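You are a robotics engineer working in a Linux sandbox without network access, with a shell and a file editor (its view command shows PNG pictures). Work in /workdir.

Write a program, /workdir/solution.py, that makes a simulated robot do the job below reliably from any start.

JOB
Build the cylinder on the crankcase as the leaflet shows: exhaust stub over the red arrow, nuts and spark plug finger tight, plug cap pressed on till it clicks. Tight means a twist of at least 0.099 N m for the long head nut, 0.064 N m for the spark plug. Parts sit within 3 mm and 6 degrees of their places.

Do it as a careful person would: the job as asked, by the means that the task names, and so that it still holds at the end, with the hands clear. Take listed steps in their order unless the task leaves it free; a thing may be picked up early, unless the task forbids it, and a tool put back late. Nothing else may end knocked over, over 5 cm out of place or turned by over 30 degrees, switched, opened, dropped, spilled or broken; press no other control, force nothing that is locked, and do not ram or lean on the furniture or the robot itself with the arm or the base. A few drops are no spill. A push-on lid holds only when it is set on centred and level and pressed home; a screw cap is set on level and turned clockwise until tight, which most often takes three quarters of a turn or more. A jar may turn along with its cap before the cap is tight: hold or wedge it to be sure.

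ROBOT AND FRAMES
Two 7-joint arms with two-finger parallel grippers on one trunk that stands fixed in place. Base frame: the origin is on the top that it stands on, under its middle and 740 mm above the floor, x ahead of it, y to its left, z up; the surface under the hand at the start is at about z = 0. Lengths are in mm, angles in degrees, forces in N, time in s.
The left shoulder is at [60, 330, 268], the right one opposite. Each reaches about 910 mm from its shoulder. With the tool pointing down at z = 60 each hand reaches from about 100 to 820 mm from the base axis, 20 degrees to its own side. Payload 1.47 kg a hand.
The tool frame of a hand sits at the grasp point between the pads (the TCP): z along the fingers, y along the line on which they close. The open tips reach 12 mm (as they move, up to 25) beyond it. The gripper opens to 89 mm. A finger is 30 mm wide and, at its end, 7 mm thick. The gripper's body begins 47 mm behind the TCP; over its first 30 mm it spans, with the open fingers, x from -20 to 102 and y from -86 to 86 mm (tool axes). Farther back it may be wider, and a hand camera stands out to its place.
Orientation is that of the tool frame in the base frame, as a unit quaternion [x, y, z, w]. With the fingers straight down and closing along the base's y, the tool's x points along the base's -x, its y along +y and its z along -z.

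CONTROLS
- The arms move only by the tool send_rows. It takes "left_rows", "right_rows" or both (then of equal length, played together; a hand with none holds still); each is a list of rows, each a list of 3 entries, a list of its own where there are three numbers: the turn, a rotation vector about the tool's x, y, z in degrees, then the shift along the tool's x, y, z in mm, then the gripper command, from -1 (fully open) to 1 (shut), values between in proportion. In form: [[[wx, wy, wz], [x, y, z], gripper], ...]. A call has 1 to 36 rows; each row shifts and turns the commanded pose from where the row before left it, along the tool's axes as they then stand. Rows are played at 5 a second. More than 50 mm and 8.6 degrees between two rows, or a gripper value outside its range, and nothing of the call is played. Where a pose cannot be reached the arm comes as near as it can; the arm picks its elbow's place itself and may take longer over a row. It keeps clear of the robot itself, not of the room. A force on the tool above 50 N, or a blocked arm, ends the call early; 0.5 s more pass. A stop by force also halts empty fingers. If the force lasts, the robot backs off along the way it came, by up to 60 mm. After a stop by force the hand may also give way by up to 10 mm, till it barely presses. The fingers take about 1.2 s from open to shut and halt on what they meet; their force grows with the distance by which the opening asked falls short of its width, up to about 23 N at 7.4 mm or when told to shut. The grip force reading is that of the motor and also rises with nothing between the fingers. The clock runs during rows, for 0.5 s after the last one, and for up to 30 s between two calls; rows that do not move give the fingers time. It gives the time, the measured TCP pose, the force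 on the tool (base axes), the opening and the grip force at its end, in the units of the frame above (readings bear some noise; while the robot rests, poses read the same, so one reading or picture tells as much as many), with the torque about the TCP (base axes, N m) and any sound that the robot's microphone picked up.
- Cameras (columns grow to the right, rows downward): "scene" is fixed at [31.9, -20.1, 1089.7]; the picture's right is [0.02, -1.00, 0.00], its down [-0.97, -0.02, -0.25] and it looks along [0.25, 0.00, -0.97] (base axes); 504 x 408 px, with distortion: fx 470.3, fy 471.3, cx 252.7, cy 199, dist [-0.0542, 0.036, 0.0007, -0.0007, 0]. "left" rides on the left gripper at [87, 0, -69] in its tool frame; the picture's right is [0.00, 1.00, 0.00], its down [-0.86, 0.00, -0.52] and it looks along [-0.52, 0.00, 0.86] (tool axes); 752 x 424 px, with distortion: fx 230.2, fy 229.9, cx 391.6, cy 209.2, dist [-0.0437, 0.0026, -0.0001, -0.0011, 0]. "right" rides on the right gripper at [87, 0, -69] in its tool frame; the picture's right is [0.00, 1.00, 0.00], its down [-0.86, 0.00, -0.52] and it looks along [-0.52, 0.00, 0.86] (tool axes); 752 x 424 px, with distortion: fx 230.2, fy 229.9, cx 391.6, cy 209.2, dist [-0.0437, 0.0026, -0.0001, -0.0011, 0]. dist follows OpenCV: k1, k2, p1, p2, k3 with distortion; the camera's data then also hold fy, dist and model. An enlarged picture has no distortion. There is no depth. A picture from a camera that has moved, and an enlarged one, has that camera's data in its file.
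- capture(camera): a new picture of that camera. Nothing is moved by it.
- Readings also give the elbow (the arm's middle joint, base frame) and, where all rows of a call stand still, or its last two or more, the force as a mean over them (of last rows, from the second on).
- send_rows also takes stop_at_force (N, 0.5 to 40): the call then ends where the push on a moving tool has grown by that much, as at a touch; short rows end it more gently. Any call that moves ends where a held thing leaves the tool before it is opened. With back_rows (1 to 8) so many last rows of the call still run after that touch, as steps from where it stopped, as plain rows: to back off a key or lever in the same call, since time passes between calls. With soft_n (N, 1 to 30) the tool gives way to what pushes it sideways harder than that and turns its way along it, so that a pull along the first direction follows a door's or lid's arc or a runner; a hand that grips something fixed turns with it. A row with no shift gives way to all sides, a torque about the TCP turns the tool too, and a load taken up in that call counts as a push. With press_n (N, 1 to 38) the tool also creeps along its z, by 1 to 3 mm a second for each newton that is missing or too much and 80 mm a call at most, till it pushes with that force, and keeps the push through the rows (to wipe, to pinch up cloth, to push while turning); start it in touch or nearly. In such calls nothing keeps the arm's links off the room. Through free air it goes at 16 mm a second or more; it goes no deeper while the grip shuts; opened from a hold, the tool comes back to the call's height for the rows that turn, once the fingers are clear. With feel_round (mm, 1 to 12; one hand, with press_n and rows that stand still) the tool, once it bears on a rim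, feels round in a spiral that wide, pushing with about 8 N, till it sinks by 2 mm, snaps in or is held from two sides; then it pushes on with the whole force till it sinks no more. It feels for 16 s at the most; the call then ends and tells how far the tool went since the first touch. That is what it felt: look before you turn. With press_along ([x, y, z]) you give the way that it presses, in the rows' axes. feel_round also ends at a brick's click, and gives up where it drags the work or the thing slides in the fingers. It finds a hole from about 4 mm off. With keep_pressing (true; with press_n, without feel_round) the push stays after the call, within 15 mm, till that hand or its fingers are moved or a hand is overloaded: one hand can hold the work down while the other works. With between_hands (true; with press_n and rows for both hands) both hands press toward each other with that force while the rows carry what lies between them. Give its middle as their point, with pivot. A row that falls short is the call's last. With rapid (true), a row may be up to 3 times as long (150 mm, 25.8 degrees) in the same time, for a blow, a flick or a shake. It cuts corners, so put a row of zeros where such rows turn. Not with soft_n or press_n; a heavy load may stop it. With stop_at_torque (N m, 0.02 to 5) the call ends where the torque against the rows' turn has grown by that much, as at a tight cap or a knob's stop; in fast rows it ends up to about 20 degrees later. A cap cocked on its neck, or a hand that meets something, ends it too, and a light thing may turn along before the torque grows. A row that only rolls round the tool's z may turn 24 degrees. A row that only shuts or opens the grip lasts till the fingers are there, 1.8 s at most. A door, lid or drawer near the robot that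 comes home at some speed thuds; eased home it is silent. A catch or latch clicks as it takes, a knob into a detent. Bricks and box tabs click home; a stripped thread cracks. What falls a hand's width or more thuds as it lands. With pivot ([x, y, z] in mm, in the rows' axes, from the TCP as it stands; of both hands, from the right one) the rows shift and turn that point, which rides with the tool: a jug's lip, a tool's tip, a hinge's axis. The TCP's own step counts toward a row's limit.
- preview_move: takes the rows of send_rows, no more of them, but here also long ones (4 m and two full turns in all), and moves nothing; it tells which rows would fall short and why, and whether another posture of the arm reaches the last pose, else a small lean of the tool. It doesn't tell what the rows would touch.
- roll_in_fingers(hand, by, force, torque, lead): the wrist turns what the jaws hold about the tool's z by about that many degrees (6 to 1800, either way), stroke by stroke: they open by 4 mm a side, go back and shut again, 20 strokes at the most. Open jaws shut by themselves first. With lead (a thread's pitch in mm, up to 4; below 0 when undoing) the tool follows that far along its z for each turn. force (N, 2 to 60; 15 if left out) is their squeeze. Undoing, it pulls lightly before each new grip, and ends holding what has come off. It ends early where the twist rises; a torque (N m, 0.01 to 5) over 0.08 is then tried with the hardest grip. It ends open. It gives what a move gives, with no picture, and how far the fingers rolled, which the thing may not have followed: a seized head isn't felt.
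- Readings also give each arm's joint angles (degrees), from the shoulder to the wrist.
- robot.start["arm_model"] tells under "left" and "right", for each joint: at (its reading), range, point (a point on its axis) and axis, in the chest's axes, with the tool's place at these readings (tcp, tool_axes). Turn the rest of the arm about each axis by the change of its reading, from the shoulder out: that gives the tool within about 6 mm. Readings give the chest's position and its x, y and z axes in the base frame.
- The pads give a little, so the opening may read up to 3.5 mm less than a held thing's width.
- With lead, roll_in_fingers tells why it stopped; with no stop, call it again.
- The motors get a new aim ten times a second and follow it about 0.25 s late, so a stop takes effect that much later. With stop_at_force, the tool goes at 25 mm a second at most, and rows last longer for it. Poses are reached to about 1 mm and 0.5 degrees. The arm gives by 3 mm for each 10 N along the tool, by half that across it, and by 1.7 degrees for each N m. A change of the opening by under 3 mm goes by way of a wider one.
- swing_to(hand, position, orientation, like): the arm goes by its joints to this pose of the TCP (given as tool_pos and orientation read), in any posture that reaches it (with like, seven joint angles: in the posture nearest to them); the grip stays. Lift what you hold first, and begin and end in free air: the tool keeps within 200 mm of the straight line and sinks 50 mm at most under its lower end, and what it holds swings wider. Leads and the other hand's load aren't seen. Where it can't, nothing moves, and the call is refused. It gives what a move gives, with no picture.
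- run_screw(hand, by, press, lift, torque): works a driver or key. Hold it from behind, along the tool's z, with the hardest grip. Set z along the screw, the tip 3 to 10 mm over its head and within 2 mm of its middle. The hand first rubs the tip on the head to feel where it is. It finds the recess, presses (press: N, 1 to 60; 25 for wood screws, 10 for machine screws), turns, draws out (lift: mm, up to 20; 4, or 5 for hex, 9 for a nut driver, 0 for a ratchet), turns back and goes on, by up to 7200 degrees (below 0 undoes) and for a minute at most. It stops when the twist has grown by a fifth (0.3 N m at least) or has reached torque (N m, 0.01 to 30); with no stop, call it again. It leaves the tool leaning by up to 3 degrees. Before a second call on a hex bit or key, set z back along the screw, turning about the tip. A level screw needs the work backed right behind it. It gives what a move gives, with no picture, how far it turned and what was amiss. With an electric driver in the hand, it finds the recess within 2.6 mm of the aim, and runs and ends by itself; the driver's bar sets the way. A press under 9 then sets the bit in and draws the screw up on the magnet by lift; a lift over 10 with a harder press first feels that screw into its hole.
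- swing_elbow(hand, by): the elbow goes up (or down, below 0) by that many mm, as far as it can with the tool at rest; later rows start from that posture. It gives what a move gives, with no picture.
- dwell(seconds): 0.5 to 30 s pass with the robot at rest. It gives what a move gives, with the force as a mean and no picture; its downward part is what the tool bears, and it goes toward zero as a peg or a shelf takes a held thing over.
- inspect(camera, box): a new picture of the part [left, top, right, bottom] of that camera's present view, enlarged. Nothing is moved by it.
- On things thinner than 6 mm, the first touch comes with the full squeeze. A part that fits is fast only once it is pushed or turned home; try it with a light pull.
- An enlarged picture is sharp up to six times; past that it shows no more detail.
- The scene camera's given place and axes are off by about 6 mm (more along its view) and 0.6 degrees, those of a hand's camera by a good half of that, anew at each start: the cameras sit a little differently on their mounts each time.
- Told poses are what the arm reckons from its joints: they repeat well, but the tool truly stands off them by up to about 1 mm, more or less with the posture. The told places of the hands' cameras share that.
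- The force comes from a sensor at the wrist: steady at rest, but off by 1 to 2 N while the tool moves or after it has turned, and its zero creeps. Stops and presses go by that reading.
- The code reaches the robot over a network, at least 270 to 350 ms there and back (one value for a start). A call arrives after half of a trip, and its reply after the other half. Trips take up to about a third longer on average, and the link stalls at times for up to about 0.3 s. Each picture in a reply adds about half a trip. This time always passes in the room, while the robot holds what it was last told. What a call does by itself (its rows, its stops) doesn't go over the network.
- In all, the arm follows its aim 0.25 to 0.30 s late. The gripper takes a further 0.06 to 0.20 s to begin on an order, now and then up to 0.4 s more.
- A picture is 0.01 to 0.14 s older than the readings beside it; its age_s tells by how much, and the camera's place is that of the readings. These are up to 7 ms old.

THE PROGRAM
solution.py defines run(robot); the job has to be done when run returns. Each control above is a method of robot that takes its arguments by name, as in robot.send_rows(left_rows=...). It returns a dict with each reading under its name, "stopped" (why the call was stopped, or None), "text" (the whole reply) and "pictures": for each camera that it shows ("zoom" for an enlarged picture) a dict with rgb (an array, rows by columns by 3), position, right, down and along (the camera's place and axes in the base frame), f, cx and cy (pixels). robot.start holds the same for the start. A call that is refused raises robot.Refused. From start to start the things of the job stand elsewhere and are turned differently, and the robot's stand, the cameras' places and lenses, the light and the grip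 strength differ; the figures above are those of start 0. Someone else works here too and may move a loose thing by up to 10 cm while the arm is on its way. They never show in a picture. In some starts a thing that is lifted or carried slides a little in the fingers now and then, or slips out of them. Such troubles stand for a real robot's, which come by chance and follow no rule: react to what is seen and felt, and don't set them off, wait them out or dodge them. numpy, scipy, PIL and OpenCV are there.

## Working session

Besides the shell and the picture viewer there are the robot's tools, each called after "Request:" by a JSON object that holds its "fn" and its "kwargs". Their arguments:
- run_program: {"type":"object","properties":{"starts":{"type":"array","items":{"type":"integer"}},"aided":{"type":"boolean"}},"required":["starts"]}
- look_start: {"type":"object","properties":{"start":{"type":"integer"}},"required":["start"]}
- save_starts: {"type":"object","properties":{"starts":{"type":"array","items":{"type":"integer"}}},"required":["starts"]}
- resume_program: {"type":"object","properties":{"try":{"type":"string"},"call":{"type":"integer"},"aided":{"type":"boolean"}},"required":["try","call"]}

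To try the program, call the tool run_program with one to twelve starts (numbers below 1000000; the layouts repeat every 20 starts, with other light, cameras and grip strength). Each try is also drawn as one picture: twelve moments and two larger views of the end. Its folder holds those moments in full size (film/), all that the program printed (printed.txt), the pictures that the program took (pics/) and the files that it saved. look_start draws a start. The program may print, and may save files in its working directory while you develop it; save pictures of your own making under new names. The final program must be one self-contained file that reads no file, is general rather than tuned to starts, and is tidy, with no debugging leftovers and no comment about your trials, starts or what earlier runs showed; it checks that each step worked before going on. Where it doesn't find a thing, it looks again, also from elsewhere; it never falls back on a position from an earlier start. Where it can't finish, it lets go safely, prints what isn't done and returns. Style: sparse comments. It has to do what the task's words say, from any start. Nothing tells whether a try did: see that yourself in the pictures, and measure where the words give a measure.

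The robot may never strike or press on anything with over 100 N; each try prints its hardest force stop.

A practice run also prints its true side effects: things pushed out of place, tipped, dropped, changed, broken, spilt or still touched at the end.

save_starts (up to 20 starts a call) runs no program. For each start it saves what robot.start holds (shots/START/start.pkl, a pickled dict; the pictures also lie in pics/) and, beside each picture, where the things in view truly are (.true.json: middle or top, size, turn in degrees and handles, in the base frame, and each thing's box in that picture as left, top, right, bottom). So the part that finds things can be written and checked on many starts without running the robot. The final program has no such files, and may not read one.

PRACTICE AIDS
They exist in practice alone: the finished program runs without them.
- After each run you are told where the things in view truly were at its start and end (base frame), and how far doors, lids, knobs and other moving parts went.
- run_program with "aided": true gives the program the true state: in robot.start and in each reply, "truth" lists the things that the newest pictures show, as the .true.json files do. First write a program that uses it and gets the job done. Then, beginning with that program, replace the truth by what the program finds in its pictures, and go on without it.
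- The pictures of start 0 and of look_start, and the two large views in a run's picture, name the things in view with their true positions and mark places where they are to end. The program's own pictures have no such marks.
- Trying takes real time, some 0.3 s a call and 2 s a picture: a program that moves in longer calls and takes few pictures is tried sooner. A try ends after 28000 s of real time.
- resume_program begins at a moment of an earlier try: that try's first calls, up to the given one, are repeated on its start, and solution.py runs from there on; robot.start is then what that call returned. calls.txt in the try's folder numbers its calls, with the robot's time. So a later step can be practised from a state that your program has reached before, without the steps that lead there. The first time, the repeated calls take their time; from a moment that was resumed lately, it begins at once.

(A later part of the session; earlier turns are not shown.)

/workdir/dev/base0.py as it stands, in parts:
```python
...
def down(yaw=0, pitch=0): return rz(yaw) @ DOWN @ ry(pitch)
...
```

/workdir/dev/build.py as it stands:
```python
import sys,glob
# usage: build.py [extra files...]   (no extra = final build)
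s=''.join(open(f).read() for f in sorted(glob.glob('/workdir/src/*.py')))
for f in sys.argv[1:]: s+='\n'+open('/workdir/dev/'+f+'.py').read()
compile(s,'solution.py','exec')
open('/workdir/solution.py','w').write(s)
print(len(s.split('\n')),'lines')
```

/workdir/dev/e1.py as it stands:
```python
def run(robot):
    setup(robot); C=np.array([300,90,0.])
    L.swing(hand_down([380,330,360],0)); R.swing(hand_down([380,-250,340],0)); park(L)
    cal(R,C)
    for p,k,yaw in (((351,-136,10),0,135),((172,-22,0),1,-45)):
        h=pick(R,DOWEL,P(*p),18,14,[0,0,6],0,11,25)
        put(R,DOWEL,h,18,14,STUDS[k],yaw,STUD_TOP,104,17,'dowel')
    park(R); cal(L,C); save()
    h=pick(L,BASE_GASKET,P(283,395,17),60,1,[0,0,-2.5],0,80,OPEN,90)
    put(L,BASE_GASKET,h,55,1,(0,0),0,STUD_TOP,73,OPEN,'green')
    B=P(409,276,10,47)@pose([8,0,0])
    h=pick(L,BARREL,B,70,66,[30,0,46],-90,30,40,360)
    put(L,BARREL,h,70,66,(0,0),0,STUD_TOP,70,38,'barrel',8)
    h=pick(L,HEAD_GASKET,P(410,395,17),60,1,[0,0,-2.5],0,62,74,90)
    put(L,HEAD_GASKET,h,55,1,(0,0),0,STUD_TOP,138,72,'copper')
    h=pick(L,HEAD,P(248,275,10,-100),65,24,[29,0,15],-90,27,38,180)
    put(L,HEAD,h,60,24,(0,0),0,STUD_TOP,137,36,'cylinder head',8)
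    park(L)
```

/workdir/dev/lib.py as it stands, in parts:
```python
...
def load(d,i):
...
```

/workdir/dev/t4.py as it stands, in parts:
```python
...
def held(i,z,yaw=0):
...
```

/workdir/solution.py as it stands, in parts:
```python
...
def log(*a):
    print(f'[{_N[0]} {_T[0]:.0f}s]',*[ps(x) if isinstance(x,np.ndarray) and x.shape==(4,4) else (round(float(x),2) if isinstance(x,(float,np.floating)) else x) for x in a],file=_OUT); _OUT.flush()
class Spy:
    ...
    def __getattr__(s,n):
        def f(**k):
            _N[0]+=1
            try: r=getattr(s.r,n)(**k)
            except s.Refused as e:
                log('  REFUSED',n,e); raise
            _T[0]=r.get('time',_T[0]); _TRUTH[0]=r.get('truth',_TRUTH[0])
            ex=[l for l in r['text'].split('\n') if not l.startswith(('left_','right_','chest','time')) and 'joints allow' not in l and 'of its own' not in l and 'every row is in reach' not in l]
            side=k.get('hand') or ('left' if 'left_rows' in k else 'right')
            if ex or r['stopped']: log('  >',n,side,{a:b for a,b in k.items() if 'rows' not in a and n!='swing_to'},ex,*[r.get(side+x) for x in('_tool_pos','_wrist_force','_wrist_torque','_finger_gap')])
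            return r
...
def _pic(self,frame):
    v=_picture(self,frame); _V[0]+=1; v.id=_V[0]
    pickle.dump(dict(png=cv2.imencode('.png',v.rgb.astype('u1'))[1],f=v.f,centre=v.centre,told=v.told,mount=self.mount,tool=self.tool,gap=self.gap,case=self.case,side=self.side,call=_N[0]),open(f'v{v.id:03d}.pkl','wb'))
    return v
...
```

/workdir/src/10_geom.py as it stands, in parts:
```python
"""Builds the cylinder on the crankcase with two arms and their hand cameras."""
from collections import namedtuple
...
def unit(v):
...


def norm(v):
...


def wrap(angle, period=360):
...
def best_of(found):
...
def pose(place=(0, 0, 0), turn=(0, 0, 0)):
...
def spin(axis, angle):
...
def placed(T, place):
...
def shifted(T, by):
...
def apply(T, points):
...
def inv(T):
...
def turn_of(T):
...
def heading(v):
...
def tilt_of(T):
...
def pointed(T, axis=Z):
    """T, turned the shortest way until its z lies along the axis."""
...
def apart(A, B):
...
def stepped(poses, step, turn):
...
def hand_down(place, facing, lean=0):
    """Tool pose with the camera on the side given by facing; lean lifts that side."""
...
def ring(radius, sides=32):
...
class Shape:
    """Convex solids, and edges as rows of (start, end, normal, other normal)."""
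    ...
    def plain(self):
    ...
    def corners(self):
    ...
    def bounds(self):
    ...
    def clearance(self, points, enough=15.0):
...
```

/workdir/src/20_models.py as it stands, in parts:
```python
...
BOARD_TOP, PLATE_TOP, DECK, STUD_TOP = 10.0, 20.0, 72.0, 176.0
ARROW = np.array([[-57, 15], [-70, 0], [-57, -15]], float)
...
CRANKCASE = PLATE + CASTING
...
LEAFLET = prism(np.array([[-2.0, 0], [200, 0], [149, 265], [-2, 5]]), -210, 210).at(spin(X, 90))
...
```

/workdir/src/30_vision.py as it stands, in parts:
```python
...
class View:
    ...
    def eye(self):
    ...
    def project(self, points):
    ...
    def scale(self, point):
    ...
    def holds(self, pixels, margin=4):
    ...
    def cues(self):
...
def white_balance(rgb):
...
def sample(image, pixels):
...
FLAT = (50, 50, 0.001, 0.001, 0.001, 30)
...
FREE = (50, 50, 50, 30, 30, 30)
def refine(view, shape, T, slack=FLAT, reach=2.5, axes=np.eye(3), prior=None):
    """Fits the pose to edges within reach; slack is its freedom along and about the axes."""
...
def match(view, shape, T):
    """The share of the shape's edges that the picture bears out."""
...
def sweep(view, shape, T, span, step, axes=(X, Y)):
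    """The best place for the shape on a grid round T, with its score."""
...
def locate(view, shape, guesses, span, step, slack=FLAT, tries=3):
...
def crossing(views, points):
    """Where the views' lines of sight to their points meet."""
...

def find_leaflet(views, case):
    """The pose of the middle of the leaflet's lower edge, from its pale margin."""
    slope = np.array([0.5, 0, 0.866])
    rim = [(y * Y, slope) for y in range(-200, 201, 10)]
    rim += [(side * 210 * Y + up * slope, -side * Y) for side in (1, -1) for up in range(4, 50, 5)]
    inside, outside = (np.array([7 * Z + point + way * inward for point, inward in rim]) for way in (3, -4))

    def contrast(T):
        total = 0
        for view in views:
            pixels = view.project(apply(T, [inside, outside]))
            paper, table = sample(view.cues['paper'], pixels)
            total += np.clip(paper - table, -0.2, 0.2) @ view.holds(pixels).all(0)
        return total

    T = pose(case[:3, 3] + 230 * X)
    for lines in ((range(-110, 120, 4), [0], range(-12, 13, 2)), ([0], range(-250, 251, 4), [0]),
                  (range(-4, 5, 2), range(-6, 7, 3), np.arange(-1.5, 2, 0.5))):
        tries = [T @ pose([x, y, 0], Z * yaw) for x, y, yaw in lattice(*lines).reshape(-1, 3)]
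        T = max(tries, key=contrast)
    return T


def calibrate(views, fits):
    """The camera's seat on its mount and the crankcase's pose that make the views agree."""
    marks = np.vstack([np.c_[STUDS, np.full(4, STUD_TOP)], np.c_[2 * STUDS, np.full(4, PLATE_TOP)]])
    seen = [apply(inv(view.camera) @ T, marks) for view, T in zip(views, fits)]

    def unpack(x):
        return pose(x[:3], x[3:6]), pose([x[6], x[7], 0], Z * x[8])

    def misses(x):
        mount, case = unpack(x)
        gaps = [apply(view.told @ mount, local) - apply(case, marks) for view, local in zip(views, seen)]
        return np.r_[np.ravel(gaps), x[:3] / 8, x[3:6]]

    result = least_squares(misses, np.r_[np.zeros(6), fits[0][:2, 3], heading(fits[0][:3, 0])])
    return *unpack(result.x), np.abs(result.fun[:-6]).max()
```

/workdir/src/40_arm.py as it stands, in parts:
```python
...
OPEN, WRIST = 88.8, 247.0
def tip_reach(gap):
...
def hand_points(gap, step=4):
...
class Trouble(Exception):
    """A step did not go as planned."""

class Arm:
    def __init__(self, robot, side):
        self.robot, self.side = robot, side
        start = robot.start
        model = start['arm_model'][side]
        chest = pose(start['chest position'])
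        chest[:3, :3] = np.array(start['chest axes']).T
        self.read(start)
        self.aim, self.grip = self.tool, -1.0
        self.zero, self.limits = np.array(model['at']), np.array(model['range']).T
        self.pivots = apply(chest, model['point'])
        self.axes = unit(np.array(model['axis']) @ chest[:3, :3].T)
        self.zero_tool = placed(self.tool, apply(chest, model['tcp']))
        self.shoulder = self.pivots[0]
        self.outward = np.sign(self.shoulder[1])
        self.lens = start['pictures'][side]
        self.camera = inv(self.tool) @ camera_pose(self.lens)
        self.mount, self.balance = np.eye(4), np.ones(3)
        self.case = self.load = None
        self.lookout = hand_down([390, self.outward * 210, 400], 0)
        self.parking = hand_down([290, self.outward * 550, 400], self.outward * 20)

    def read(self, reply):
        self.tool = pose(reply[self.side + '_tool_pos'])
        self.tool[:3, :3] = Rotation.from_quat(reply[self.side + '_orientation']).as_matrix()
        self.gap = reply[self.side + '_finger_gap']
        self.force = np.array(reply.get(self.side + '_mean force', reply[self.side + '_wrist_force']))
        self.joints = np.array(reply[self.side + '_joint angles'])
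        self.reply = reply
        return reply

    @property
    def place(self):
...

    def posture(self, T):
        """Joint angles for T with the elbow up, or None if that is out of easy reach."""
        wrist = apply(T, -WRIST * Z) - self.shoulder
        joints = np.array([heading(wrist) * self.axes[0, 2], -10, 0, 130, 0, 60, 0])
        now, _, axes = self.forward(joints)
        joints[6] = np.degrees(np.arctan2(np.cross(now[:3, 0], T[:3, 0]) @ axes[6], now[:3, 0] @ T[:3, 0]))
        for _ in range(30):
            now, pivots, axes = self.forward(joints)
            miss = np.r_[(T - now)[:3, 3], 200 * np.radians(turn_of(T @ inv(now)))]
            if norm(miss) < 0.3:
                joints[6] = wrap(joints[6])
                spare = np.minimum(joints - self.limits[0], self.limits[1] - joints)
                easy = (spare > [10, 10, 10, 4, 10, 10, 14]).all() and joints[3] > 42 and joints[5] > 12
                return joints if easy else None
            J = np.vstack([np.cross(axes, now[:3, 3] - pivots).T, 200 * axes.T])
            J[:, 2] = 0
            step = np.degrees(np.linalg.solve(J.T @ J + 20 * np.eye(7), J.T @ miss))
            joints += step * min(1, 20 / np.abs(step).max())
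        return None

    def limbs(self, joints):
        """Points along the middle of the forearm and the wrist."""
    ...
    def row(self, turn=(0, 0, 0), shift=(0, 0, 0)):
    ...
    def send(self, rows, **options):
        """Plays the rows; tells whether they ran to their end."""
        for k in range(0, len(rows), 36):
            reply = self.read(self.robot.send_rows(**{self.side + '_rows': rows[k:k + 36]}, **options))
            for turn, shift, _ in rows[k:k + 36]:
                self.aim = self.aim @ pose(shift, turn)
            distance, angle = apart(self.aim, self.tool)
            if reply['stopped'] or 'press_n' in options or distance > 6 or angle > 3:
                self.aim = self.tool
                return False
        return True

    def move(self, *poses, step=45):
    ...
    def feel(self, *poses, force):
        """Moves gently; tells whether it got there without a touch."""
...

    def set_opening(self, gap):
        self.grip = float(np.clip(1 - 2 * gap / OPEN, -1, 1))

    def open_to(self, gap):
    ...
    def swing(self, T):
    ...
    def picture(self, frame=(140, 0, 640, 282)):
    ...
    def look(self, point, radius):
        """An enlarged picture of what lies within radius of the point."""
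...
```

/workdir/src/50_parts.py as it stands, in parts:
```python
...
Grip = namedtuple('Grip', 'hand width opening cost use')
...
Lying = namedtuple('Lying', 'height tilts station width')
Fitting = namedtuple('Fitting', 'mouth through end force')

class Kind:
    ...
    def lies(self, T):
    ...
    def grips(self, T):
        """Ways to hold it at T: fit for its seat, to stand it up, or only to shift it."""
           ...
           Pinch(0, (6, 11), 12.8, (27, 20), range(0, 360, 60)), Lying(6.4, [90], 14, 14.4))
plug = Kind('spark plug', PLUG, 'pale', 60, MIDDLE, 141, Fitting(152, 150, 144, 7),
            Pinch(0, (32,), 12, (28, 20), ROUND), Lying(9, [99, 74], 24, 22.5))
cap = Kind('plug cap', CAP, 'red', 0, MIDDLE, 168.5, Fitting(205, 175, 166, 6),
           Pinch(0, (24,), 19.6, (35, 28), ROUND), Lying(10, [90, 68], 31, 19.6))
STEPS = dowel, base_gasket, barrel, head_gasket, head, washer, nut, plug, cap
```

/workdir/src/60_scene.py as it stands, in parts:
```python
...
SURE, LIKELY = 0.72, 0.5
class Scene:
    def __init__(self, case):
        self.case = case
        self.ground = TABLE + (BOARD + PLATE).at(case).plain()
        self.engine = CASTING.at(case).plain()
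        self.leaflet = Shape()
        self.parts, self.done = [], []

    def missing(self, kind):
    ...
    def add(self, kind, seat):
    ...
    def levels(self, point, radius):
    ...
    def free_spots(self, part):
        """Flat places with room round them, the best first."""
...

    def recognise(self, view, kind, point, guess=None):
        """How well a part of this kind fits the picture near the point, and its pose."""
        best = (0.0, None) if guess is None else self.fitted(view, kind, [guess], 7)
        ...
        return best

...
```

View /workdir/view/a.png

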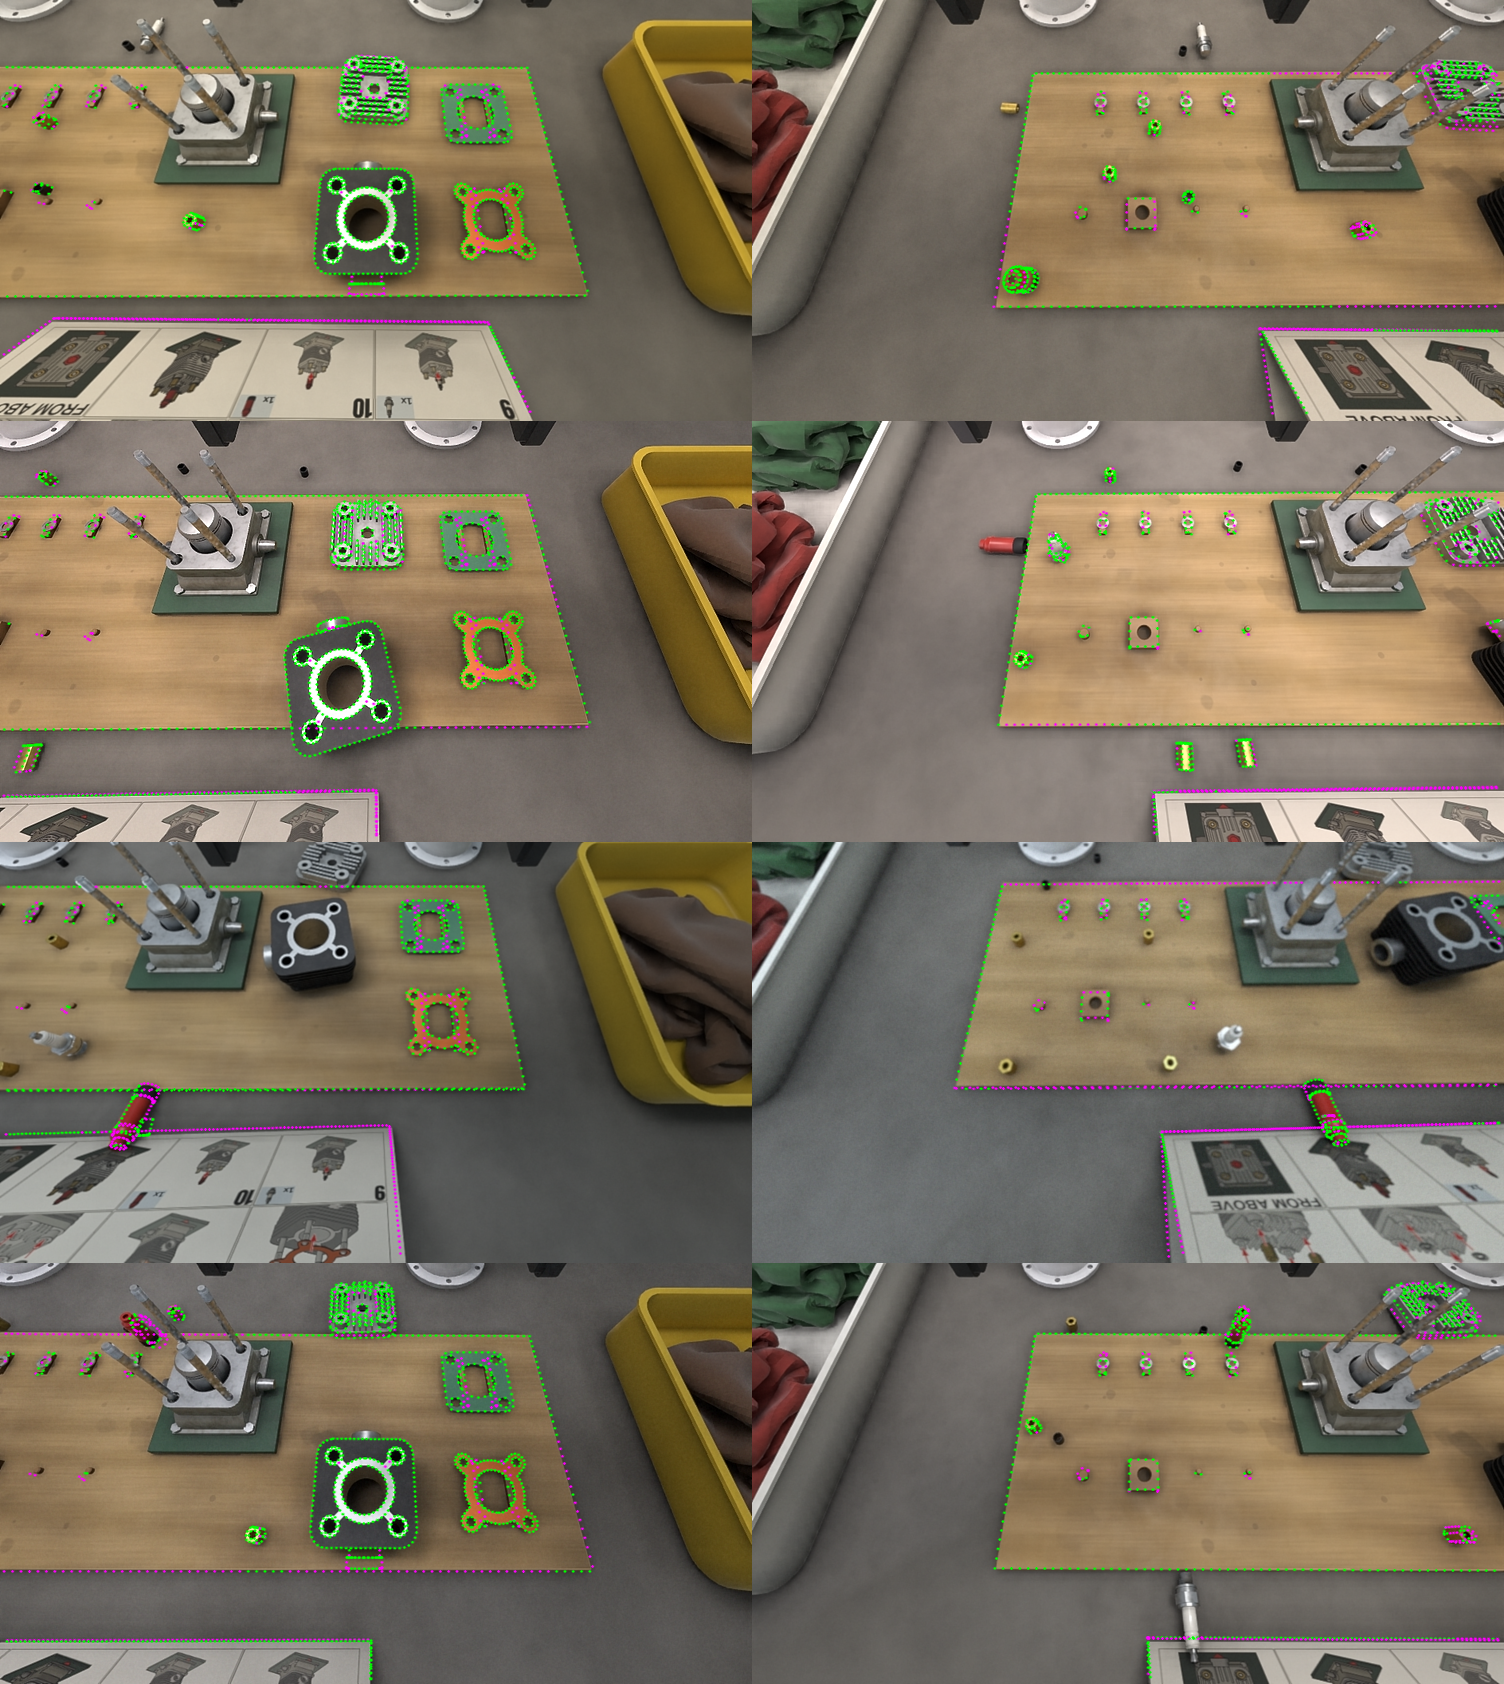

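```bash
cd /workdir
cat > src/70_plan.py <<'E'


# Choosing grasps and ways.

ABOVE_ALL = 88.0
Plan = namedtuple('Plan', 'cost arm grip way goal')


def way_in(T, gap):
    """From above all loose things down to T, at last along the fingers."""
    rise = max(ABOVE_ALL - apply(T, np.vstack(hand_points(gap, 10)))[:, 2].min(), 50)
    steep = -T[2, 2]
    back = rise / steep if steep > 0.68 else 45
    return shifted(T, Z * (rise - back * steep)) @ pose(-Z * back), T @ pose(-Z * back), T


def risk(scene, things, arm, grip, way):
    """Zero for a way with room to spare; endless for one that collides or is out of reach."""
    fingers, body = hand_points(grip.opening)
    pads, knuckles = (apply(way[-1], points) for points in hand_points(grip.width))
    floor, side, bulk = scene.ground.clearance(pads), things.clearance(pads), scene.ground.clearance(knuckles)
    for T in stepped(way[::-1], 18, 90):
        side = min(side, things.clearance(apply(T, fingers), 6))
        bulk = min(bulk, things.clearance(apply(T, body)))
        if floor < -0.3 or side < 0.7 or bulk < 3:
            return np.inf
    for T in way[0], way[-1]:
        joints = arm.posture(T)
        if joints is None or things.clearance(arm.limbs(joints), 60) < 55:
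            return np.inf
    local = apply(inv(scene.case), knuckles)
    beyond = np.abs(local[local[:, 2] < 150, 1]).max(initial=440) - 440
    return 10 * max(0, 1 - floor) + 4 * max(0, 5 - side) + 15 - bulk + beyond / 2


def effort(arm, A, B):
    roll = arm.roll(B)
    return abs(roll - arm.roll(A)) / 40 + max(0, abs(roll) - 135) / 5


def seat_for(scene, arm, kind, seat, held, start):
    """The easiest of the turns in which the held part may go on its seat."""
    body, options = hand_points(kind.pinch.width)[1], []
    for yaw in range(0, 360, kind.period if kind.large else 15):
        goal = arm.case @ seat @ spin(Z, yaw)
        T = placed(goal, [*goal[:2, 3], kind.fitting.end]) @ inv(held)
        if kind not in THREADS or arm.roll(T) > -30:
            crowding = 0 if kind.large else 3 * (6 - scene.engine.clearance(apply(T, body), 6))
            options.append((effort(arm, start, T) + crowding, goal, T))
    options.sort(key=lambda option: option[0])
    return next(((cost, goal) for cost, goal, T in options if arm.posture(T) is not None), (np.inf, None))


def spot_for(scene, things, arm, part, grip, spots):
    """Where and how to put the part down, so that it can be taken better."""
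    best, start = (np.inf, None), part.pose @ grip.hand
    if grip.use == 'shift':
        attitude = part.pose
    else:
        attitude = spin(X, 180 * (grip.hand[2, 2] > 0))
    attitude = part.kind.centred(attitude, 0)
    foot = apply(attitude, part.kind.shape.corners())[:, 2].min()
    pads, body = (apply(attitude @ grip.hand, points)[:, 2].min() for points in hand_points(grip.width))
    drop = max(0, foot - pads + 1, foot - body + 5)
    if drop > (12 if part.kind.reversible else 3) or (not part.kind.reversible and attitude[2, 2] < -0.9):
        return best
    for rank, spot in enumerate(spots):
        goals = [pose(spot + Z * (drop - foot), Z * yaw) @ attitude for yaw in range(0, 360, 30)]
        if grip.use == 'shift':
            costs = [abs(wrap(heading(T[:3, 2]) - heading(spot - arm.shoulder))) / 5 for T in goals]
        else:
            costs = [effort(arm, start, T @ grip.hand) for T in goals]
        for k in np.argsort(costs):
            cost = costs[k] + rank + drop
            if cost < best[0]:
                cost += risk(scene, things, arm, grip, way_in(goals[k] @ grip.hand, grip.opening)) / 2
                best = min(best, (cost, goals[k]), key=lambda option: option[0])
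        if best[0] < np.inf:
            break
    return best


def plan_grasp(scene, arms, active, part, seat):
    things, options, places = scene.things(part), [], {}
    for grip in part.kind.grips(part.pose):
        T = part.pose @ grip.hand
        for arm in arms:
            cost = effort(arm, arm.aim, T) if arm is active else effort(arm, arm.lookout, T) + 14
            cost += max(0, -arm.outward * T[1, 3] - 120) / 8
            cost += 25 * sum(side == arm.side and np.all(np.less(apart(T, other), (15, 20)))
                             for side, other in scene.failed)
            options.append((cost + grip.cost, arm, grip, T))
    best, spots = Plan(np.inf, *[None] * 4), None
    for cost, arm, grip, T in sorted(options, key=lambda option: option[0]):
        if cost + (5 if grip.use == 'fit' else 15) >= best.cost:
            continue
        way = way_in(T, grip.opening)
        cost += risk(scene, things, arm, grip, way)
        if cost >= best.cost:
            continue
        if grip.use == 'fit':
            more, goal = seat_for(scene, arm, part.kind, seat, inv(grip.hand), T)
        else:
            key = arm.side, grip.use, round(grip.hand[2, 2], 2), round(abs(grip.hand[2, 3] - part.kind.height / 2))
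            if places.get(key) == np.inf:
                continue
            spots = spots or scene.free_spots(part)
            more, goal = spot_for(scene, things, arm, part, grip, spots)
            places[key] = more
        if cost + more < best.cost:
            best = Plan(cost + more, arm, grip, way, goal)
    if best.arm is None:
        raise Trouble(f'no hand can get at the {part.kind.name}')
    return best


def route(scene, arm, goal):
    """The lowest clear way from where the hand is to the goal."""
    things = scene.things()
    points = np.vstack(hand_points(round(arm.gap), 10) + hand_points(round(OPEN * (1 - arm.grip) / 2), 10))
    if arm.load:
        points = np.vstack([points, apply(arm.held, arm.load.kind.skin)])
    ends = [(T[:3, 3], things.clearance(apply(T, points))) for T in (arm.aim, goal)]

    def raised(T, floor, pull):
        inward = unit([330 - T[0, 3], arm.outward * 100 - T[1, 3], 0])
        return shifted(T, Z * max(0, floor - apply(T, points)[:, 2].min()) + pull * inward)

    def shortfall(T):
        need = min(15, *(room - 1 + 0.1 * norm(T[:3, 3] - place) for place, room in ends))
        return need - things.clearance(apply(T, points))

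    fallback = 9, None
    for pulls in (0, 0), (0, 90), (90, 0), (90, 90), (170, 170):
        for floor in ABOVE_ALL, 140, scene.engine.bounds[:, 1, 2].max() + 20, 270:
            arc = arm.arc(raised(arm.aim, floor, pulls[0]), raised(goal, floor, pulls[1]))
            arc = [raised(T, floor, 0) for T in arc]
            worst = 0
            for T in stepped([arm.aim, *arc, goal], 23, 9):
                worst = max(worst, shortfall(T))
                if worst >= fallback[0]:
                    break
            if worst < fallback[0] and all(arm.posture(T, 0) is not None for T in arc[::3] + arc[-1:]):
                fallback = worst, [arc[0], *arc, arc[-1], goal]
                if worst <= 0:
                    return fallback[1]
    if fallback[1] is None:
        raise Trouble(f'there is no clear way for the {arm.side} arm')
    return fallback[1]
E
cat > src/80_job.py <<'E'


# The job.

PITCH = 1.25
NUDGES = np.c_[np.vstack([np.zeros((2, 2)), ring(1.1, 5), ring(2.2, 7)]), np.zeros(14)]


class Job:
    def __init__(self, robot):
        self.robot = robot
        self.arms = [Arm(robot, 'left'), Arm(robot, 'right')]
        self.active = self.scene = None

    def use(self, arm):
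        """One arm works while the other waits well aside."""
        if arm is not self.active:
            self.park()
            arm.swing(arm.lookout)
            self.active = arm

    def park(self):
        arm = self.active
        if arm:
            if arm.place[2] < 330:
                self.travel(arm, hand_down([370, arm.outward * 210, 340], heading(arm.aim[:3, 0]) * 0))
            arm.swing(arm.parking)
        self.active = None

    def travel(self, arm, goal):
        self.use(arm)
        arm.move(*route(self.scene, arm, goal))

    # Looking.

    def survey(self):
        left, right = self.arms
        right.swing(right.parking)
        views = []
        for arm in left, right:
            self.use(arm)
            arm.send([arm.row()])
            wide = arm.picture()
            arm.balance = wide.balance = white_balance(wide.rgb)
            self.gauge_camera(arm, self.scene.case if self.scene else self.find_crankcase(arm, wide))
            self.scene = self.scene or Scene(arm.case)
            arm.move(*arm.arc(arm.aim, arm.lookout))
            views.append(arm.picture())
            self.scene.leaflet = LEAFLET.at(find_leaflet(views, self.scene.case)).plain()
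            self.scene.scan(views[-1], arm.look)
        self.search(lambda: not any(self.scene.missing(kind) > 0 for kind in STEPS), self.viewpoints()[2:])

    def find_crankcase(self, arm, wide):
        for place in [370, 0, 400], [300, -150, 400], None:
            for point in wide.spots('green', 170, PLATE_TOP, Shape())[:3]:
                guesses = [pose([*point[:2], 0], Z * yaw) for yaw in range(-90, 90, 6)]
                score, T = locate(wide, CRANKCASE, guesses, 64, 4, FLAT, 2)
                T = refine(wide, CRANKCASE, T, FREE)
                if match(wide, CRANKCASE, T) > LIKELY:
                    return pose([*T[:2, 3], 0], Z * heading(T[:3, 0]))
            if place:
                arm.move(hand_down(place, 0))
                wide = arm.picture()
        raise Trouble('the crankcase was not found')

    def gauge_camera(self, arm, case):
        """Looks at the crankcase from three sides, which tells its place and how the camera sits."""
        views, fits = [], []
        for turn in -105, 0, 105:
            T = hand_down(apply(case, 240 * Z), heading(case[:3, 3] - arm.shoulder) + arm.outward * turn)
            arm.move(*arm.arc(arm.aim, T), T, T)
            views.append(arm.look(apply(case, 105 * Z), 95))
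            fits.append(locate(views[-1], CRANKCASE, [case], 16, 2, FREE)[1])
        mount, case, miss = calibrate(views, fits)
        if miss > 2:
            raise Trouble('the views of the crankcase do not agree')
        for view in views:
            view.camera = view.told @ mount

        def redness(T):
            arrow = apply(T, [[[*ARROW.mean(0), PLATE_TOP]]])
            return sum(sample(view.cues['red'], view.project(arrow)).item() for view in views)

        arm.mount, arm.case = mount, max((case, case @ spin(Z, 180)), key=redness)

    def viewpoints(self):
        stands = (390, 210, 0), (260, 90, 0), (270, 130, -130), (330, 400, 0), (470, 60, 60)
        arms = sorted(self.arms, key=lambda arm: arm is not self.active)
        views = [[(arm, hand_down([x, arm.outward * y, 400 if k == 0 else 350], arm.outward * facing))
                  for k, (x, y, facing) in enumerate(stands)] for arm in arms]
        return [views[0][0], views[1][0], *views[0][1:], *views[1][1:]]

    def search(self, found, viewpoints):
        for arm, T in viewpoints:
            if found():
                return
            self.use(arm)
            arm.set_opening(OPEN)
            self.travel(arm, T)
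            self.scene.scan(arm.picture(), arm.look)

    def choose(self, kind):
        scene = self.scene
        self.search(lambda: scene.loose(kind), self.viewpoints())
        if not scene.loose(kind):
            scene.parts = []
            self.search(lambda: not any(scene.missing(other) > 0 for other in STEPS), self.viewpoints())
        if not scene.loose(kind):
            raise Missing(f'a {kind.name} was not found')
        return min(scene.loose(kind), key=lambda part: norm(part.centre - self.active.place)
                   + 1000 * kind.lies(part.pose))

    def examine(self, arm, part):
        kind = part.kind

        def sight():
            view = arm.look(part.centre, kind.radius + 16)
            view.cover += self.scene.engine
            score, T = self.scene.recognise(view, kind, part.centre, part.pose)
            if score < LIKELY:
                self.scene.parts.remove(part)
                raise Trouble(f'the {kind.name} is not where it was seen')
            part.pose = T
            return view, T

        view, T = sight()
        if kind.lies(T):
            things, hand = self.scene.things(), np.vstack(hand_points(round(arm.gap), 10))
            sides = [arm.aim @ pose(Y * way) for way in (70, -70, 40, -40)]
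            self.travel(arm, max(sides, key=lambda S: things.clearance(apply(S, hand))
                                 - 100 * (arm.posture(S) is None)))
            other, U = sight()
            if kind.reversible and T[:3, 2] @ U[:3, 2] < 0:
                U = U @ pose(2 * kind.middle, 180 * X)
            foot, top = (crossing([view, other], [apply(T, end), apply(U, end)]) for end in (0 * Z, 2 * kind.middle))
            if abs(norm(top - foot) - kind.height) < 2.5:
                axis = (top - foot) * [1, 1, abs(top[2] - foot[2]) > 2.5]
                part.pose = kind.centred(pointed(U, axis), (foot + top) / 2)

    def gauge_hold(self, arm):
        """Sees how the part sits in the fingers."""
        kind = arm.load.kind
        arm.check_hold()
        view = arm.look(apply(arm.tool @ arm.held, kind.middle), kind.radius + 8)
        T, axes = arm.tool @ arm.held, arm.tool[:3, :3]
        loose = FREE if kind.large else kind.slack((9, 9, 9, 0.001, 9, 9))
        firm = refine(view, kind.shape, T, loose if kind.large else kind.slack(FLAT), 1.5, axes)
        score = match(view, kind.shape, firm)
        fits = [refine(view, kind.shape, firm, loose, 1.5, axes)]
        if score < SURE:
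            centre = apply(T, kind.middle)
            swept = [sweep(view, kind.shape, kind.centred(spin(axes[:, 1], tip) @ T, centre), 12, 1.5, axes.T[::2])
                     for tip in range(-32, 33, 8)]
            swept.sort(key=lambda found: -found[0])
            fits += [refine(view, kind.shape, U, loose, 2, axes) for _, U in swept[:3]]
        slid, U = best_of((match(view, kind.shape, U), U) for U in fits)
        if max(score, slid) > 0.4:
            arm.held = inv(arm.tool) @ (U if slid > score + 0.1 else firm)

    def seen_at(self, arm, kind, goal):
        """How far above its seat the part is seen, or None if it does not show there."""
        view = arm.look(apply(goal, kind.middle), kind.radius + 12)
        view.cover += self.scene.engine
        slack = kind.slack(FREE if kind.large else (1, 1, 0.001, 0.001, 0.001, 30))
        yaws = range(0, 60, 15) if kind.period == 60 else [0]
        score, T = locate(view, kind.shape, [goal @ spin(Z, yaw) for yaw in yaws], 1, 1, slack, 2)
        miss = np.linalg.norm(apply(T, kind.skin) - apply(goal, kind.skin), axis=1).max() if kind.large \
            else apart(T, goal)[0]
        return score > 0.45 and miss < (2.5 if kind.large else 1.4)

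    def check(self, arm, kind, goal):
        if self.seen_at(arm, kind, goal):
            return True
        away = heading(goal[:3, 3] - arm.shoulder)
        for turn in -100, 20, 130:
            self.travel(arm, hand_down([*goal[:2, 3], arm.aim[2, 3]], away + turn))
            if self.seen_at(arm, kind, goal):
                return True
        return False

    # Taking and putting down.

    def approach(self, part, seat):
        plan = plan_grasp(self.scene, self.arms, self.active, part, seat)
        for _ in range(3):
            self.use(plan.arm)
            plan.arm.set_opening(plan.grip.opening)
            self.travel(plan.arm, plan.way[0])
            self.examine(plan.arm, part)
            plan = plan_grasp(self.scene, self.arms, self.active, part, seat)
            if plan.arm is self.active and np.all(np.less(apart(plan.way[0], plan.arm.aim), (100, 50))):
                break
        plan.arm.set_opening(plan.grip.opening)
        if np.any(np.greater(apart(plan.way[0], plan.arm.aim), (6, 4))):
            self.travel(plan.arm, plan.way[0])
        return plan

    def grasp(self, part, plan):
        arm, grip, (hover, back, T) = plan.arm, plan.grip, plan.way
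        self.scene.failed.append((arm.side, T))
        arm.way_out = back, hover
        if not arm.feel(back, T, force=4) and apart(arm.tool, T)[0] > 2.5:
            raise Trouble(f'the fingers met something on their way to the {part.kind.name}')
        arm.held = inv(arm.tool) @ part.pose
        arm.held[1] = inv(grip.hand)[1]
        arm.held[:3, :3] = inv(grip.hand)[:3, :3]
        arm.open_to(0)
        if abs(arm.gap - grip.width) > 2.6:
            raise Trouble(f'the fingers missed the {part.kind.name}')
        self.scene.failed.pop()
        self.scene.parts.remove(part)
        arm.load, arm.width = part, arm.gap
        arm.withdraw()
        arm.check_hold()

    def put_down(self, arm, goal):
        part, T = arm.load, goal @ inv(arm.held)
        opening = min(OPEN, round(arm.width) + 9)
        hover, back, _ = way_in(T, opening)
        rise = ABOVE_ALL - apply(goal, part.kind.skin)[:, 2].min()
        self.travel(arm, shifted(T, Z * max(rise, hover[2, 3] - T[2, 3])))
        arm.way_out = arm.aim,
        arm.feel(shifted(T, -1.5 * Z), force=3)
        arm.check_hold()
        if arm.place[2] > T[2, 3] + 12:
            raise Trouble(f'there was no room to put the {part.kind.name} down')
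        part.pose = shifted(goal, Z * (self.scene.levels(goal[:3, 3], 0)[0] + rise - ABOVE_ALL))
        if part.kind.reversible and tilt_of(goal) > 150:
            part.pose = part.pose @ pose(2 * part.kind.middle, 180 * X)
        self.scene.parts.append(part)
        arm.load, arm.way_out = None, way_in(arm.aim, opening)[1::-1]
        arm.open_to(opening)
        arm.withdraw()

    def take(self, kind, seat):
        """Ends with a part in a hand, held so that it can go on its seat."""
        part = self.choose(kind)
        for _ in range(5):
            plan = self.approach(part, seat)
            self.grasp(part, plan)
            if plan.grip.use == 'fit':
                return plan.arm, plan.goal
            self.put_down(plan.arm, plan.goal)
        raise Trouble(f'the {kind.name} would not stand')

    def recover(self):
        """Draws the hand back, and puts down what it holds."""
        arm = self.active
        if arm.load and not arm.holding():
            arm.load = None
        if not arm.load and arm.grip > 0.95:
            arm.open_to(arm.gap + 7)
        if arm.way_out:
            arm.feel(*arm.way_out, force=15)
            arm.way_out = ()
        if arm.load:
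            part = arm.load
            grip = Grip(inv(arm.held), round(arm.width), min(OPEN, round(arm.width) + 9), 0,
                        'shift' if part.kind.lies(part.pose) else 'stand')
            _, goal = spot_for(self.scene, self.scene.things(), arm, part, grip, self.scene.free_spots(part))
            self.put_down(arm, part.pose if goal is None or part.kind.height < 2 else goal)

    # Fitting.

    def lower(self, arm, goal):
        """Guides the held part down over its studs, or into its hole."""
        kind = arm.load.kind
        mouth, through, end, force = kind.fitting

        def at(height, nudge=0):
            return shifted(placed(goal, [*goal[:2, 3], height]), nudge) @ inv(arm.held)

        def foot():
            return (arm.tool @ arm.held)[2, 3]

        top = self.scene.engine.bounds[:, 1, 2].max() + 20
        self.travel(arm, at(top))
        for attempt, nudge in enumerate(NUDGES):
            if attempt % 3 < 2:
                self.gauge_hold(arm)
            arm.way_out = at(top),
            if attempt:
                arm.move(shifted(arm.aim, 3 * Z), at(foot() + 3, nudge), step=3)
            arm.feel(at(max(foot() - 6, min(foot(), mouth + 8)), nudge), at(end, nudge), force=force)
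            arm.check_hold()
            if foot() < through:
                return
            if foot() > mouth + 1.5:
                sight = unit(arm.held[:3, 3] - arm.camera[:3, 3])
                arm.held = shifted(arm.held, sight * min(foot() - mouth, 6) / sight[2])
        raise Trouble(f'the {kind.name} would not go on')

    def screw(self, arm, kind, goal):
        """Spins the part most of the way down, then has the wrist tighten it."""
        strokes, torque = THREADS[kind]
        axis, width = pose(goal[:3, 3]), kind.pinch.width
        first = 60 + (150 - arm.joints[6]) % 60
        arm.move(*(axis @ pose(-Z * share, -Z * first * share) @ inv(axis) @ arm.aim
                   for share in np.linspace(0, 1, int(first / 8) + 2)[1:]))
        arm.load = None
        arm.set_opening(width + 8)
        height = max(goal[2, 3] + kind.pinch.heights[0] + tip_reach(width) + 5, arm.aim[2, 3] - 2)
        centred = hand_down([*goal[:2, 3], height], heading(arm.aim[:3, 0]))
        rows, back = [arm.row()] + arm.rows([centred], 4), 60 * round((arm.joints[6] + 150) / 60)
        arm.way_out = shifted(centred, 45 * Z),
        for _ in range(strokes):
            rows += [arm.row(-Z * back / 13)] * 13
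            arm.set_opening(0)
            arm.send(rows + [arm.row()])
            if abs(arm.gap - width) > 2.6:
                raise Trouble(f'the {kind.name} left its thread')
            if not arm.send([arm.row(Z * 300 / 13, Z * PITCH * 300 / 360 / 13)] * 13, stop_at_torque=0.09):
                break
            arm.set_opening(width + 8)
            rows, back = [arm.row(), arm.row(shift=-Z * PITCH * 300 / 360)], 300
        for _ in range(4):
            reply = arm.read(self.robot.roll_in_fingers(hand=arm.side, by=1800, lead=PITCH, torque=torque))
            arm.aim, arm.way_out = arm.tool, (shifted(arm.tool, 45 * Z),)
            arm.set_opening(arm.gap)
            if 'torque asked' in (reply['stopped'] or ''):
                return
        raise Trouble(f'the {kind.name} did not come tight')

    def press(self, arm):
        """Pushes the cap until it clicks: first in the grip, then with the fingertips."""
        for way in 8, 6:
            if not arm.heard_click:
                arm.send(arm.rows([shifted(arm.aim, -Z * way)] * 2, 1.5))
        if not arm.heard_click:
            top = arm.case @ cap.seats[0] @ pose(2 * cap.middle)
            T = hand_down(top[:3, 3] + Z * tip_reach(0), heading(arm.aim[:3, 0]))
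            arm.load, arm.aim = None, arm.tool
            arm.open_to(cap.pinch.openings[-1])
            arm.move(shifted(T, 15 * Z), step=15)
            arm.open_to(0)
            arm.feel(shifted(T, -3 * Z), force=4)
            arm.send([arm.row()] * 12, press_n=35)
        arm.move(arm.tool, step=4)

    def fit(self, kind, seat):
        arm, goal = self.take(kind, seat)
        arm.heard_click = False
        self.lower(arm, goal)
        if kind in THREADS:
            self.screw(arm, kind, goal)
        else:
            if kind is cap:
                self.press(arm)
            arm.load = None
            arm.open_to(kind.pinch.openings[-1])
        top = max(self.scene.engine.bounds[:, 1, 2].max(), goal[2, 3] + kind.height)
        arm.way_out = placed(arm.aim, [*arm.aim[:2, 3], top + 45]),
        arm.withdraw()
        if not self.check(arm, kind, goal) or (kind is cap and not arm.heard_click):
            raise Trouble(f'the {kind.name} is not on its seat')
        self.scene.add(kind, seat)

    def step(self, kind, seat):
        for _ in range(7):
            try:
                return self.fit(kind, seat)
            except (Trouble, self.robot.Refused) as trouble:
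                print(f'{trouble}; trying again')
                self.recover()
        raise Trouble(f'the {kind.name} could not be fitted')

    def build(self):
        self.survey()
        for kind in STEPS:
            for seat in kind.seats:
                self.step(kind, seat)


def run(robot):
    job = Job(robot)
    try:
        job.build()
        print('The cylinder is built.')
    except (Trouble, Missing, robot.Refused) as trouble:
        done = job.scene.done if job.scene else []
        rest = [f'{len(kind.seats) - done.count(kind)} x {kind.name}' for kind in STEPS
                if done.count(kind) < len(kind.seats)]
        print(f'Stopped: {trouble}. Not done: {", ".join(rest)}.')
    try:
        if job.active:
            job.recover()
            job.park()
    except (Trouble, robot.Refused) as trouble:
        print(f'The hand could not be drawn back: {trouble}.')
E
python3 - <<'E'
s=open('/workdir/src/40_arm.py').read()
s=s.replace('''class Arm:''','''class Missing(Exception):
    """A part is nowhere to be seen."""


class Arm:''')
s=s.replace('''        self.read(start)
''','''        self.heard_click = False
        self.read(start)
''')
s=s.replace('''        self.case = self.load = None
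''','''        self.case = self.load = self.held = self.width = None
        self.way_out = ()
''')
s=s.replace('''        self.reply = reply
''','''        self.reply = reply
        self.heard_click |= any(line.startswith('heard') and ('snap' in line or 'click' in line)
                                for line in reply['text'].splitlines())
''')
s=s.replace('def posture(self, T):','def posture(self, T, margin=1):')
s=s.replace('''                easy = (spare > [10, 10, 10, 4, 10, 10, 14]).all() and joints[3] > 42 and joints[5] > 12
                return joints if easy else None''','''                spare = np.r_[spare, joints[3] - 32, joints[5] - 2]
                return joints if (spare > margin * np.array([10, 10, 10, 4, 10, 10, 14, 10, 10])).all() else None''')
s=s.replace('''    def set_opening(''','''    def withdraw(self):
        self.move(*self.way_out, step=20)
        self.way_out = ()

    def holding(self):
        return abs(self.gap - self.width) < 3.5

    def check_hold(self):
        if not self.holding():
            raise Trouble(f'the {self.load.kind.name} slipped from the fingers')

    def set_opening(''')
open('/workdir/src/40_arm.py','w').write(s)
s=open('/workdir/src/50_parts.py').read()
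s+="THREADS = {nut: Thread(6, 0.15), plug: Thread(5, 0.09)}\n"
s=s.replace("Fitting = named","Thread = namedtuple('Thread', 'strokes torque')\nFitting = named")
open('/workdir/src/50_parts.py','w').write(s)
s=open('/workdir/src/60_scene.py').read()
s=s.replace("self.parts, self.done = [], []","self.parts, self.done, self.failed = [], [], []")
open('/workdir/src/60_scene.py','w').write(s)
s=open('/workdir/src/80_job.py').read()
s=s.replace("heading(arm.aim[:3, 0]) * 0","0")
open('/workdir/src/80_job.py','w').write(s)
E
cat > dev/debug.py <<'E'
# ---- development only ----
import pickle, sys, traceback, time as _time
_OUT=open('out.txt','w'); _N=[0]; _T=[0.0]; _V=[0]; _TRUTH=[None]; _T0=_time.time()
np.set_printoptions(precision=1,suppress=True,linewidth=200)
def ps(T): return f'{T[:3,3]} y{heading(T[:3,0]):.0f} t{tilt_of(T):.1f}'+(f' az{heading(T[:3,2]):.0f}' if 15<tilt_of(T)<170 else '')
def _s(x):
    if isinstance(x,np.ndarray) and x.shape==(4,4): return ps(x)
    if isinstance(x,(float,np.floating)): return round(float(x),2)
    return x
def log(*a):
    print(f'[{_N[0]} {_T[0]:.0f}s]',*map(_s,a),file=_OUT); _OUT.flush()
class Spy:
    def __init__(s,r): s.r=r; s.start=r.start; s.Refused=r.Refused
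    def __getattr__(s,n):
        if n.startswith('__'): raise AttributeError(n)
        def f(**k):
            _N[0]+=1
            try: r=getattr(s.r,n)(**k)
            except s.Refused as e:
                log('  REFUSED',n,e); raise
            _T[0]=r.get('time',_T[0]); _TRUTH[0]=r.get('truth',_TRUTH[0])
            ex=[l.split('; the commanded')[0].replace('the force on the tool changed by as much as was asked','touch') for l in r['text'].split('\n') if not l.startswith(('left_','right_','chest','time')) and 'joints allow' not in l and 'of its own' not in l and 'every row is in reach' not in l]
            side=k.get('hand') or ('left' if 'left_rows' in k else 'right')
            if ex or r['stopped']: log('  >',n,{a:b for a,b in k.items() if 'rows' not in a and n=='send_rows'},ex,*[r.get(side+x) for x in('_tool_pos','_wrist_force','_finger_gap')])
            return r
        return f
_picture=Arm.picture
def _pic(self,*a):
    v=_picture(self,*a); _V[0]+=1; v.id=_V[0]; v.truth=_TRUTH[0]
    pickle.dump(dict(png=cv2.imencode('.png',v.rgb.astype('u1'))[1],f=v.f,centre=v.centre,told=v.told,mount=self.mount,tool=self.tool,gap=self.gap,case=self.case,side=self.side,call=_N[0],balance=self.balance,truth=_TRUTH[0],held=self.held,wide=not a,by=[f.name for f in traceback.extract_stack()][-6:-1]),open(f'v{v.id:03d}.pkl','wb'))
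    return v
Arm.picture=_pic
def _wrap(owner,name,after=None,before=None):
    old=owner[name] if isinstance(owner,dict) else getattr(owner,name)
    def f(*a,**k):
        if before: before(*a,**k)
        t=_time.process_time(); r=old(*a,**k); t=_time.process_time()-t
        if after: after(r,t,*a,**k)
        return r
    if isinstance(owner,dict): owner[name]=f
    else: setattr(owner,name,f)
_NAMES={'head':'cylinder head','plug cap':'plug cap','spark plug':'spark'}
def _tr(kind,T):
    if not _TRUTH[0] or T is None: return ''
    c=apply(T,kind.middle+(-8*X if kind is barrel else 0)); ts=[t for t in _TRUTH[0] if _NAMES.get(kind.name,kind.name) in t['name']]
    if not ts: return 'TRUE none'
    t=min(ts,key=lambda t:norm(t['centre']-c)); return f"TRUE d{t['centre']-c} y{wrap(t['yaw']+90):.0f} t{t['tilt']}"
_M=[]
_wrap(globals(),'match',lambda r,t,v,s,T:_M.append((r,T)))
_wrap(Scene,'recognise',lambda r,t,s,v,k,p,g=None:log(' rec',k.name,f'v{v.id}',p,r[0],r[1],_tr(k,r[1]),f'{t:.1f}s'))
_wrap(Job,'gauge_camera',lambda r,t,j,a,c:log('cal',a.side,a.mount,a.case))
_wrap(globals(),'calibrate',lambda r,t,*a:log('calibrate miss',r[2]))
_wrap(globals(),'find_leaflet',lambda r,t,*a:log('leaflet',r))
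_wrap(Job,'find_crankcase',lambda r,t,*a:log('crankcase',r,_M[-1][0],f'{t:.1f}s'))
_wrap(Scene,'scan',lambda r,t,s,w,l:log('scan',f'v{w.id}','missing',[(k.name,s.missing(k)) for k in STEPS if s.missing(k)],f'{t:.1f}s'))
_wrap(globals(),'plan_grasp',lambda r,t,*a:log(' plan',r.arm.side,r.grip.use,r.cost,r.way[-1],'open',r.grip.opening,'->',r.goal@r.grip.hand,f'{t:.1f}s'))
_wrap(globals(),'route',lambda r,t,*a:t>1 and log('  route',len(r),f'{t:.1f}s'))
_H=[None]
def _gb(j,a): _H[0]=a.held; _M.clear()
_wrap(Job,'gauge_hold',lambda r,t,j,a:log(' hold',f'v{_V[0]}',np.array([m[0]*100 for m in _M]).round(),apply(a.held,a.load.kind.middle)-apply(_H[0],a.load.kind.middle),turn_of(a.held@inv(_H[0])),a.gap,_tr(a.load.kind,a.tool@a.held),f'{t:.1f}s'),_gb)
_wrap(Job,'lower',lambda r,t,j,a,g:log(' lowered',inv(a.case)@a.tool@a.held,a.joints))
_wrap(Job,'grasp',lambda r,t,j,p,pl:log(' grasped',pl.arm.gap,(pl.arm.held-inv(pl.grip.hand))[:3,3],pl.arm.joints))
_wrap(Job,'put_down',lambda r,t,j,a,g:log(' put down',g,a.joints))
_wrap(Job,'seen_at',lambda r,t,j,a,k,g:log(' check',f'v{_V[0]}',r,best_of(_M)[0],inv(g)@best_of(_M)[1],_tr(k,g)),lambda *a:_M.clear())
_wrap(Job,'recover',None,lambda j:log('RECOVER',repr(sys.exc_info()[1])))
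def _save(j):
    rs=j.robot; j.robot=None
    for a in j.arms: a.robot=None
    st=dict(arms=[{k:v for k,v in a.__dict__.items() if k not in('reply','lens','load')}|dict(lens={k:v for k,v in a.lens.items() if k!='rgb'}) for a in j.arms],active=j.active and j.active.side,case=j.scene.case,leaflet=j.scene.leaflet.solids,done=[k.name for k in j.scene.done],parts=[(p.kind.name,p.pose) for p in j.scene.parts],n=_N[0],v=_V[0])
    j.robot=rs
    for a in j.arms: a.robot=rs
    pickle.dump(st,open(f'state{_N[0]}.pkl','wb'))
_wrap(Job,'step',None,lambda j,k,s:(log('==',k.name,f'real {_time.time()-_T0:.0f}'),_save(j)))
_run=run
def run(robot):
    try: _run(Spy(robot))
    except BaseException: log(traceback.format_exc()); raise
    finally: log('end',f'real {_time.time()-_T0:.0f}')
E
cat > dev/only_survey.py <<'E'
def _build(self):
    self.search=lambda *a:None
    old=Scene.scan
    def scan(s,wide,look):
        zs=[]
        old(s,wide,lambda p,r:(zs.append(look(p,r)),zs[-1])[1])
        for t in wide.truth:
            c=np.array(t.get('centre',[0,0,0]))
            if any(w in t['name'] for w in('dowel','nut','plug','washer','gasket','barrel','cylinder head')) and abs(c[1]-wide.eye[1])<300 and not any(v.holds(v.project(c),(max(t['size'])/2+8)*v.scale(c)) for v in zs):
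                zs.append(look(c,max(t['size'])*.7+25))
    Scene.scan=scan
    self.survey(); _save(self); self.active=None
Job.build=_build
E
python3 dev/build.py debug only_survey
```

```text
1604 lines
```

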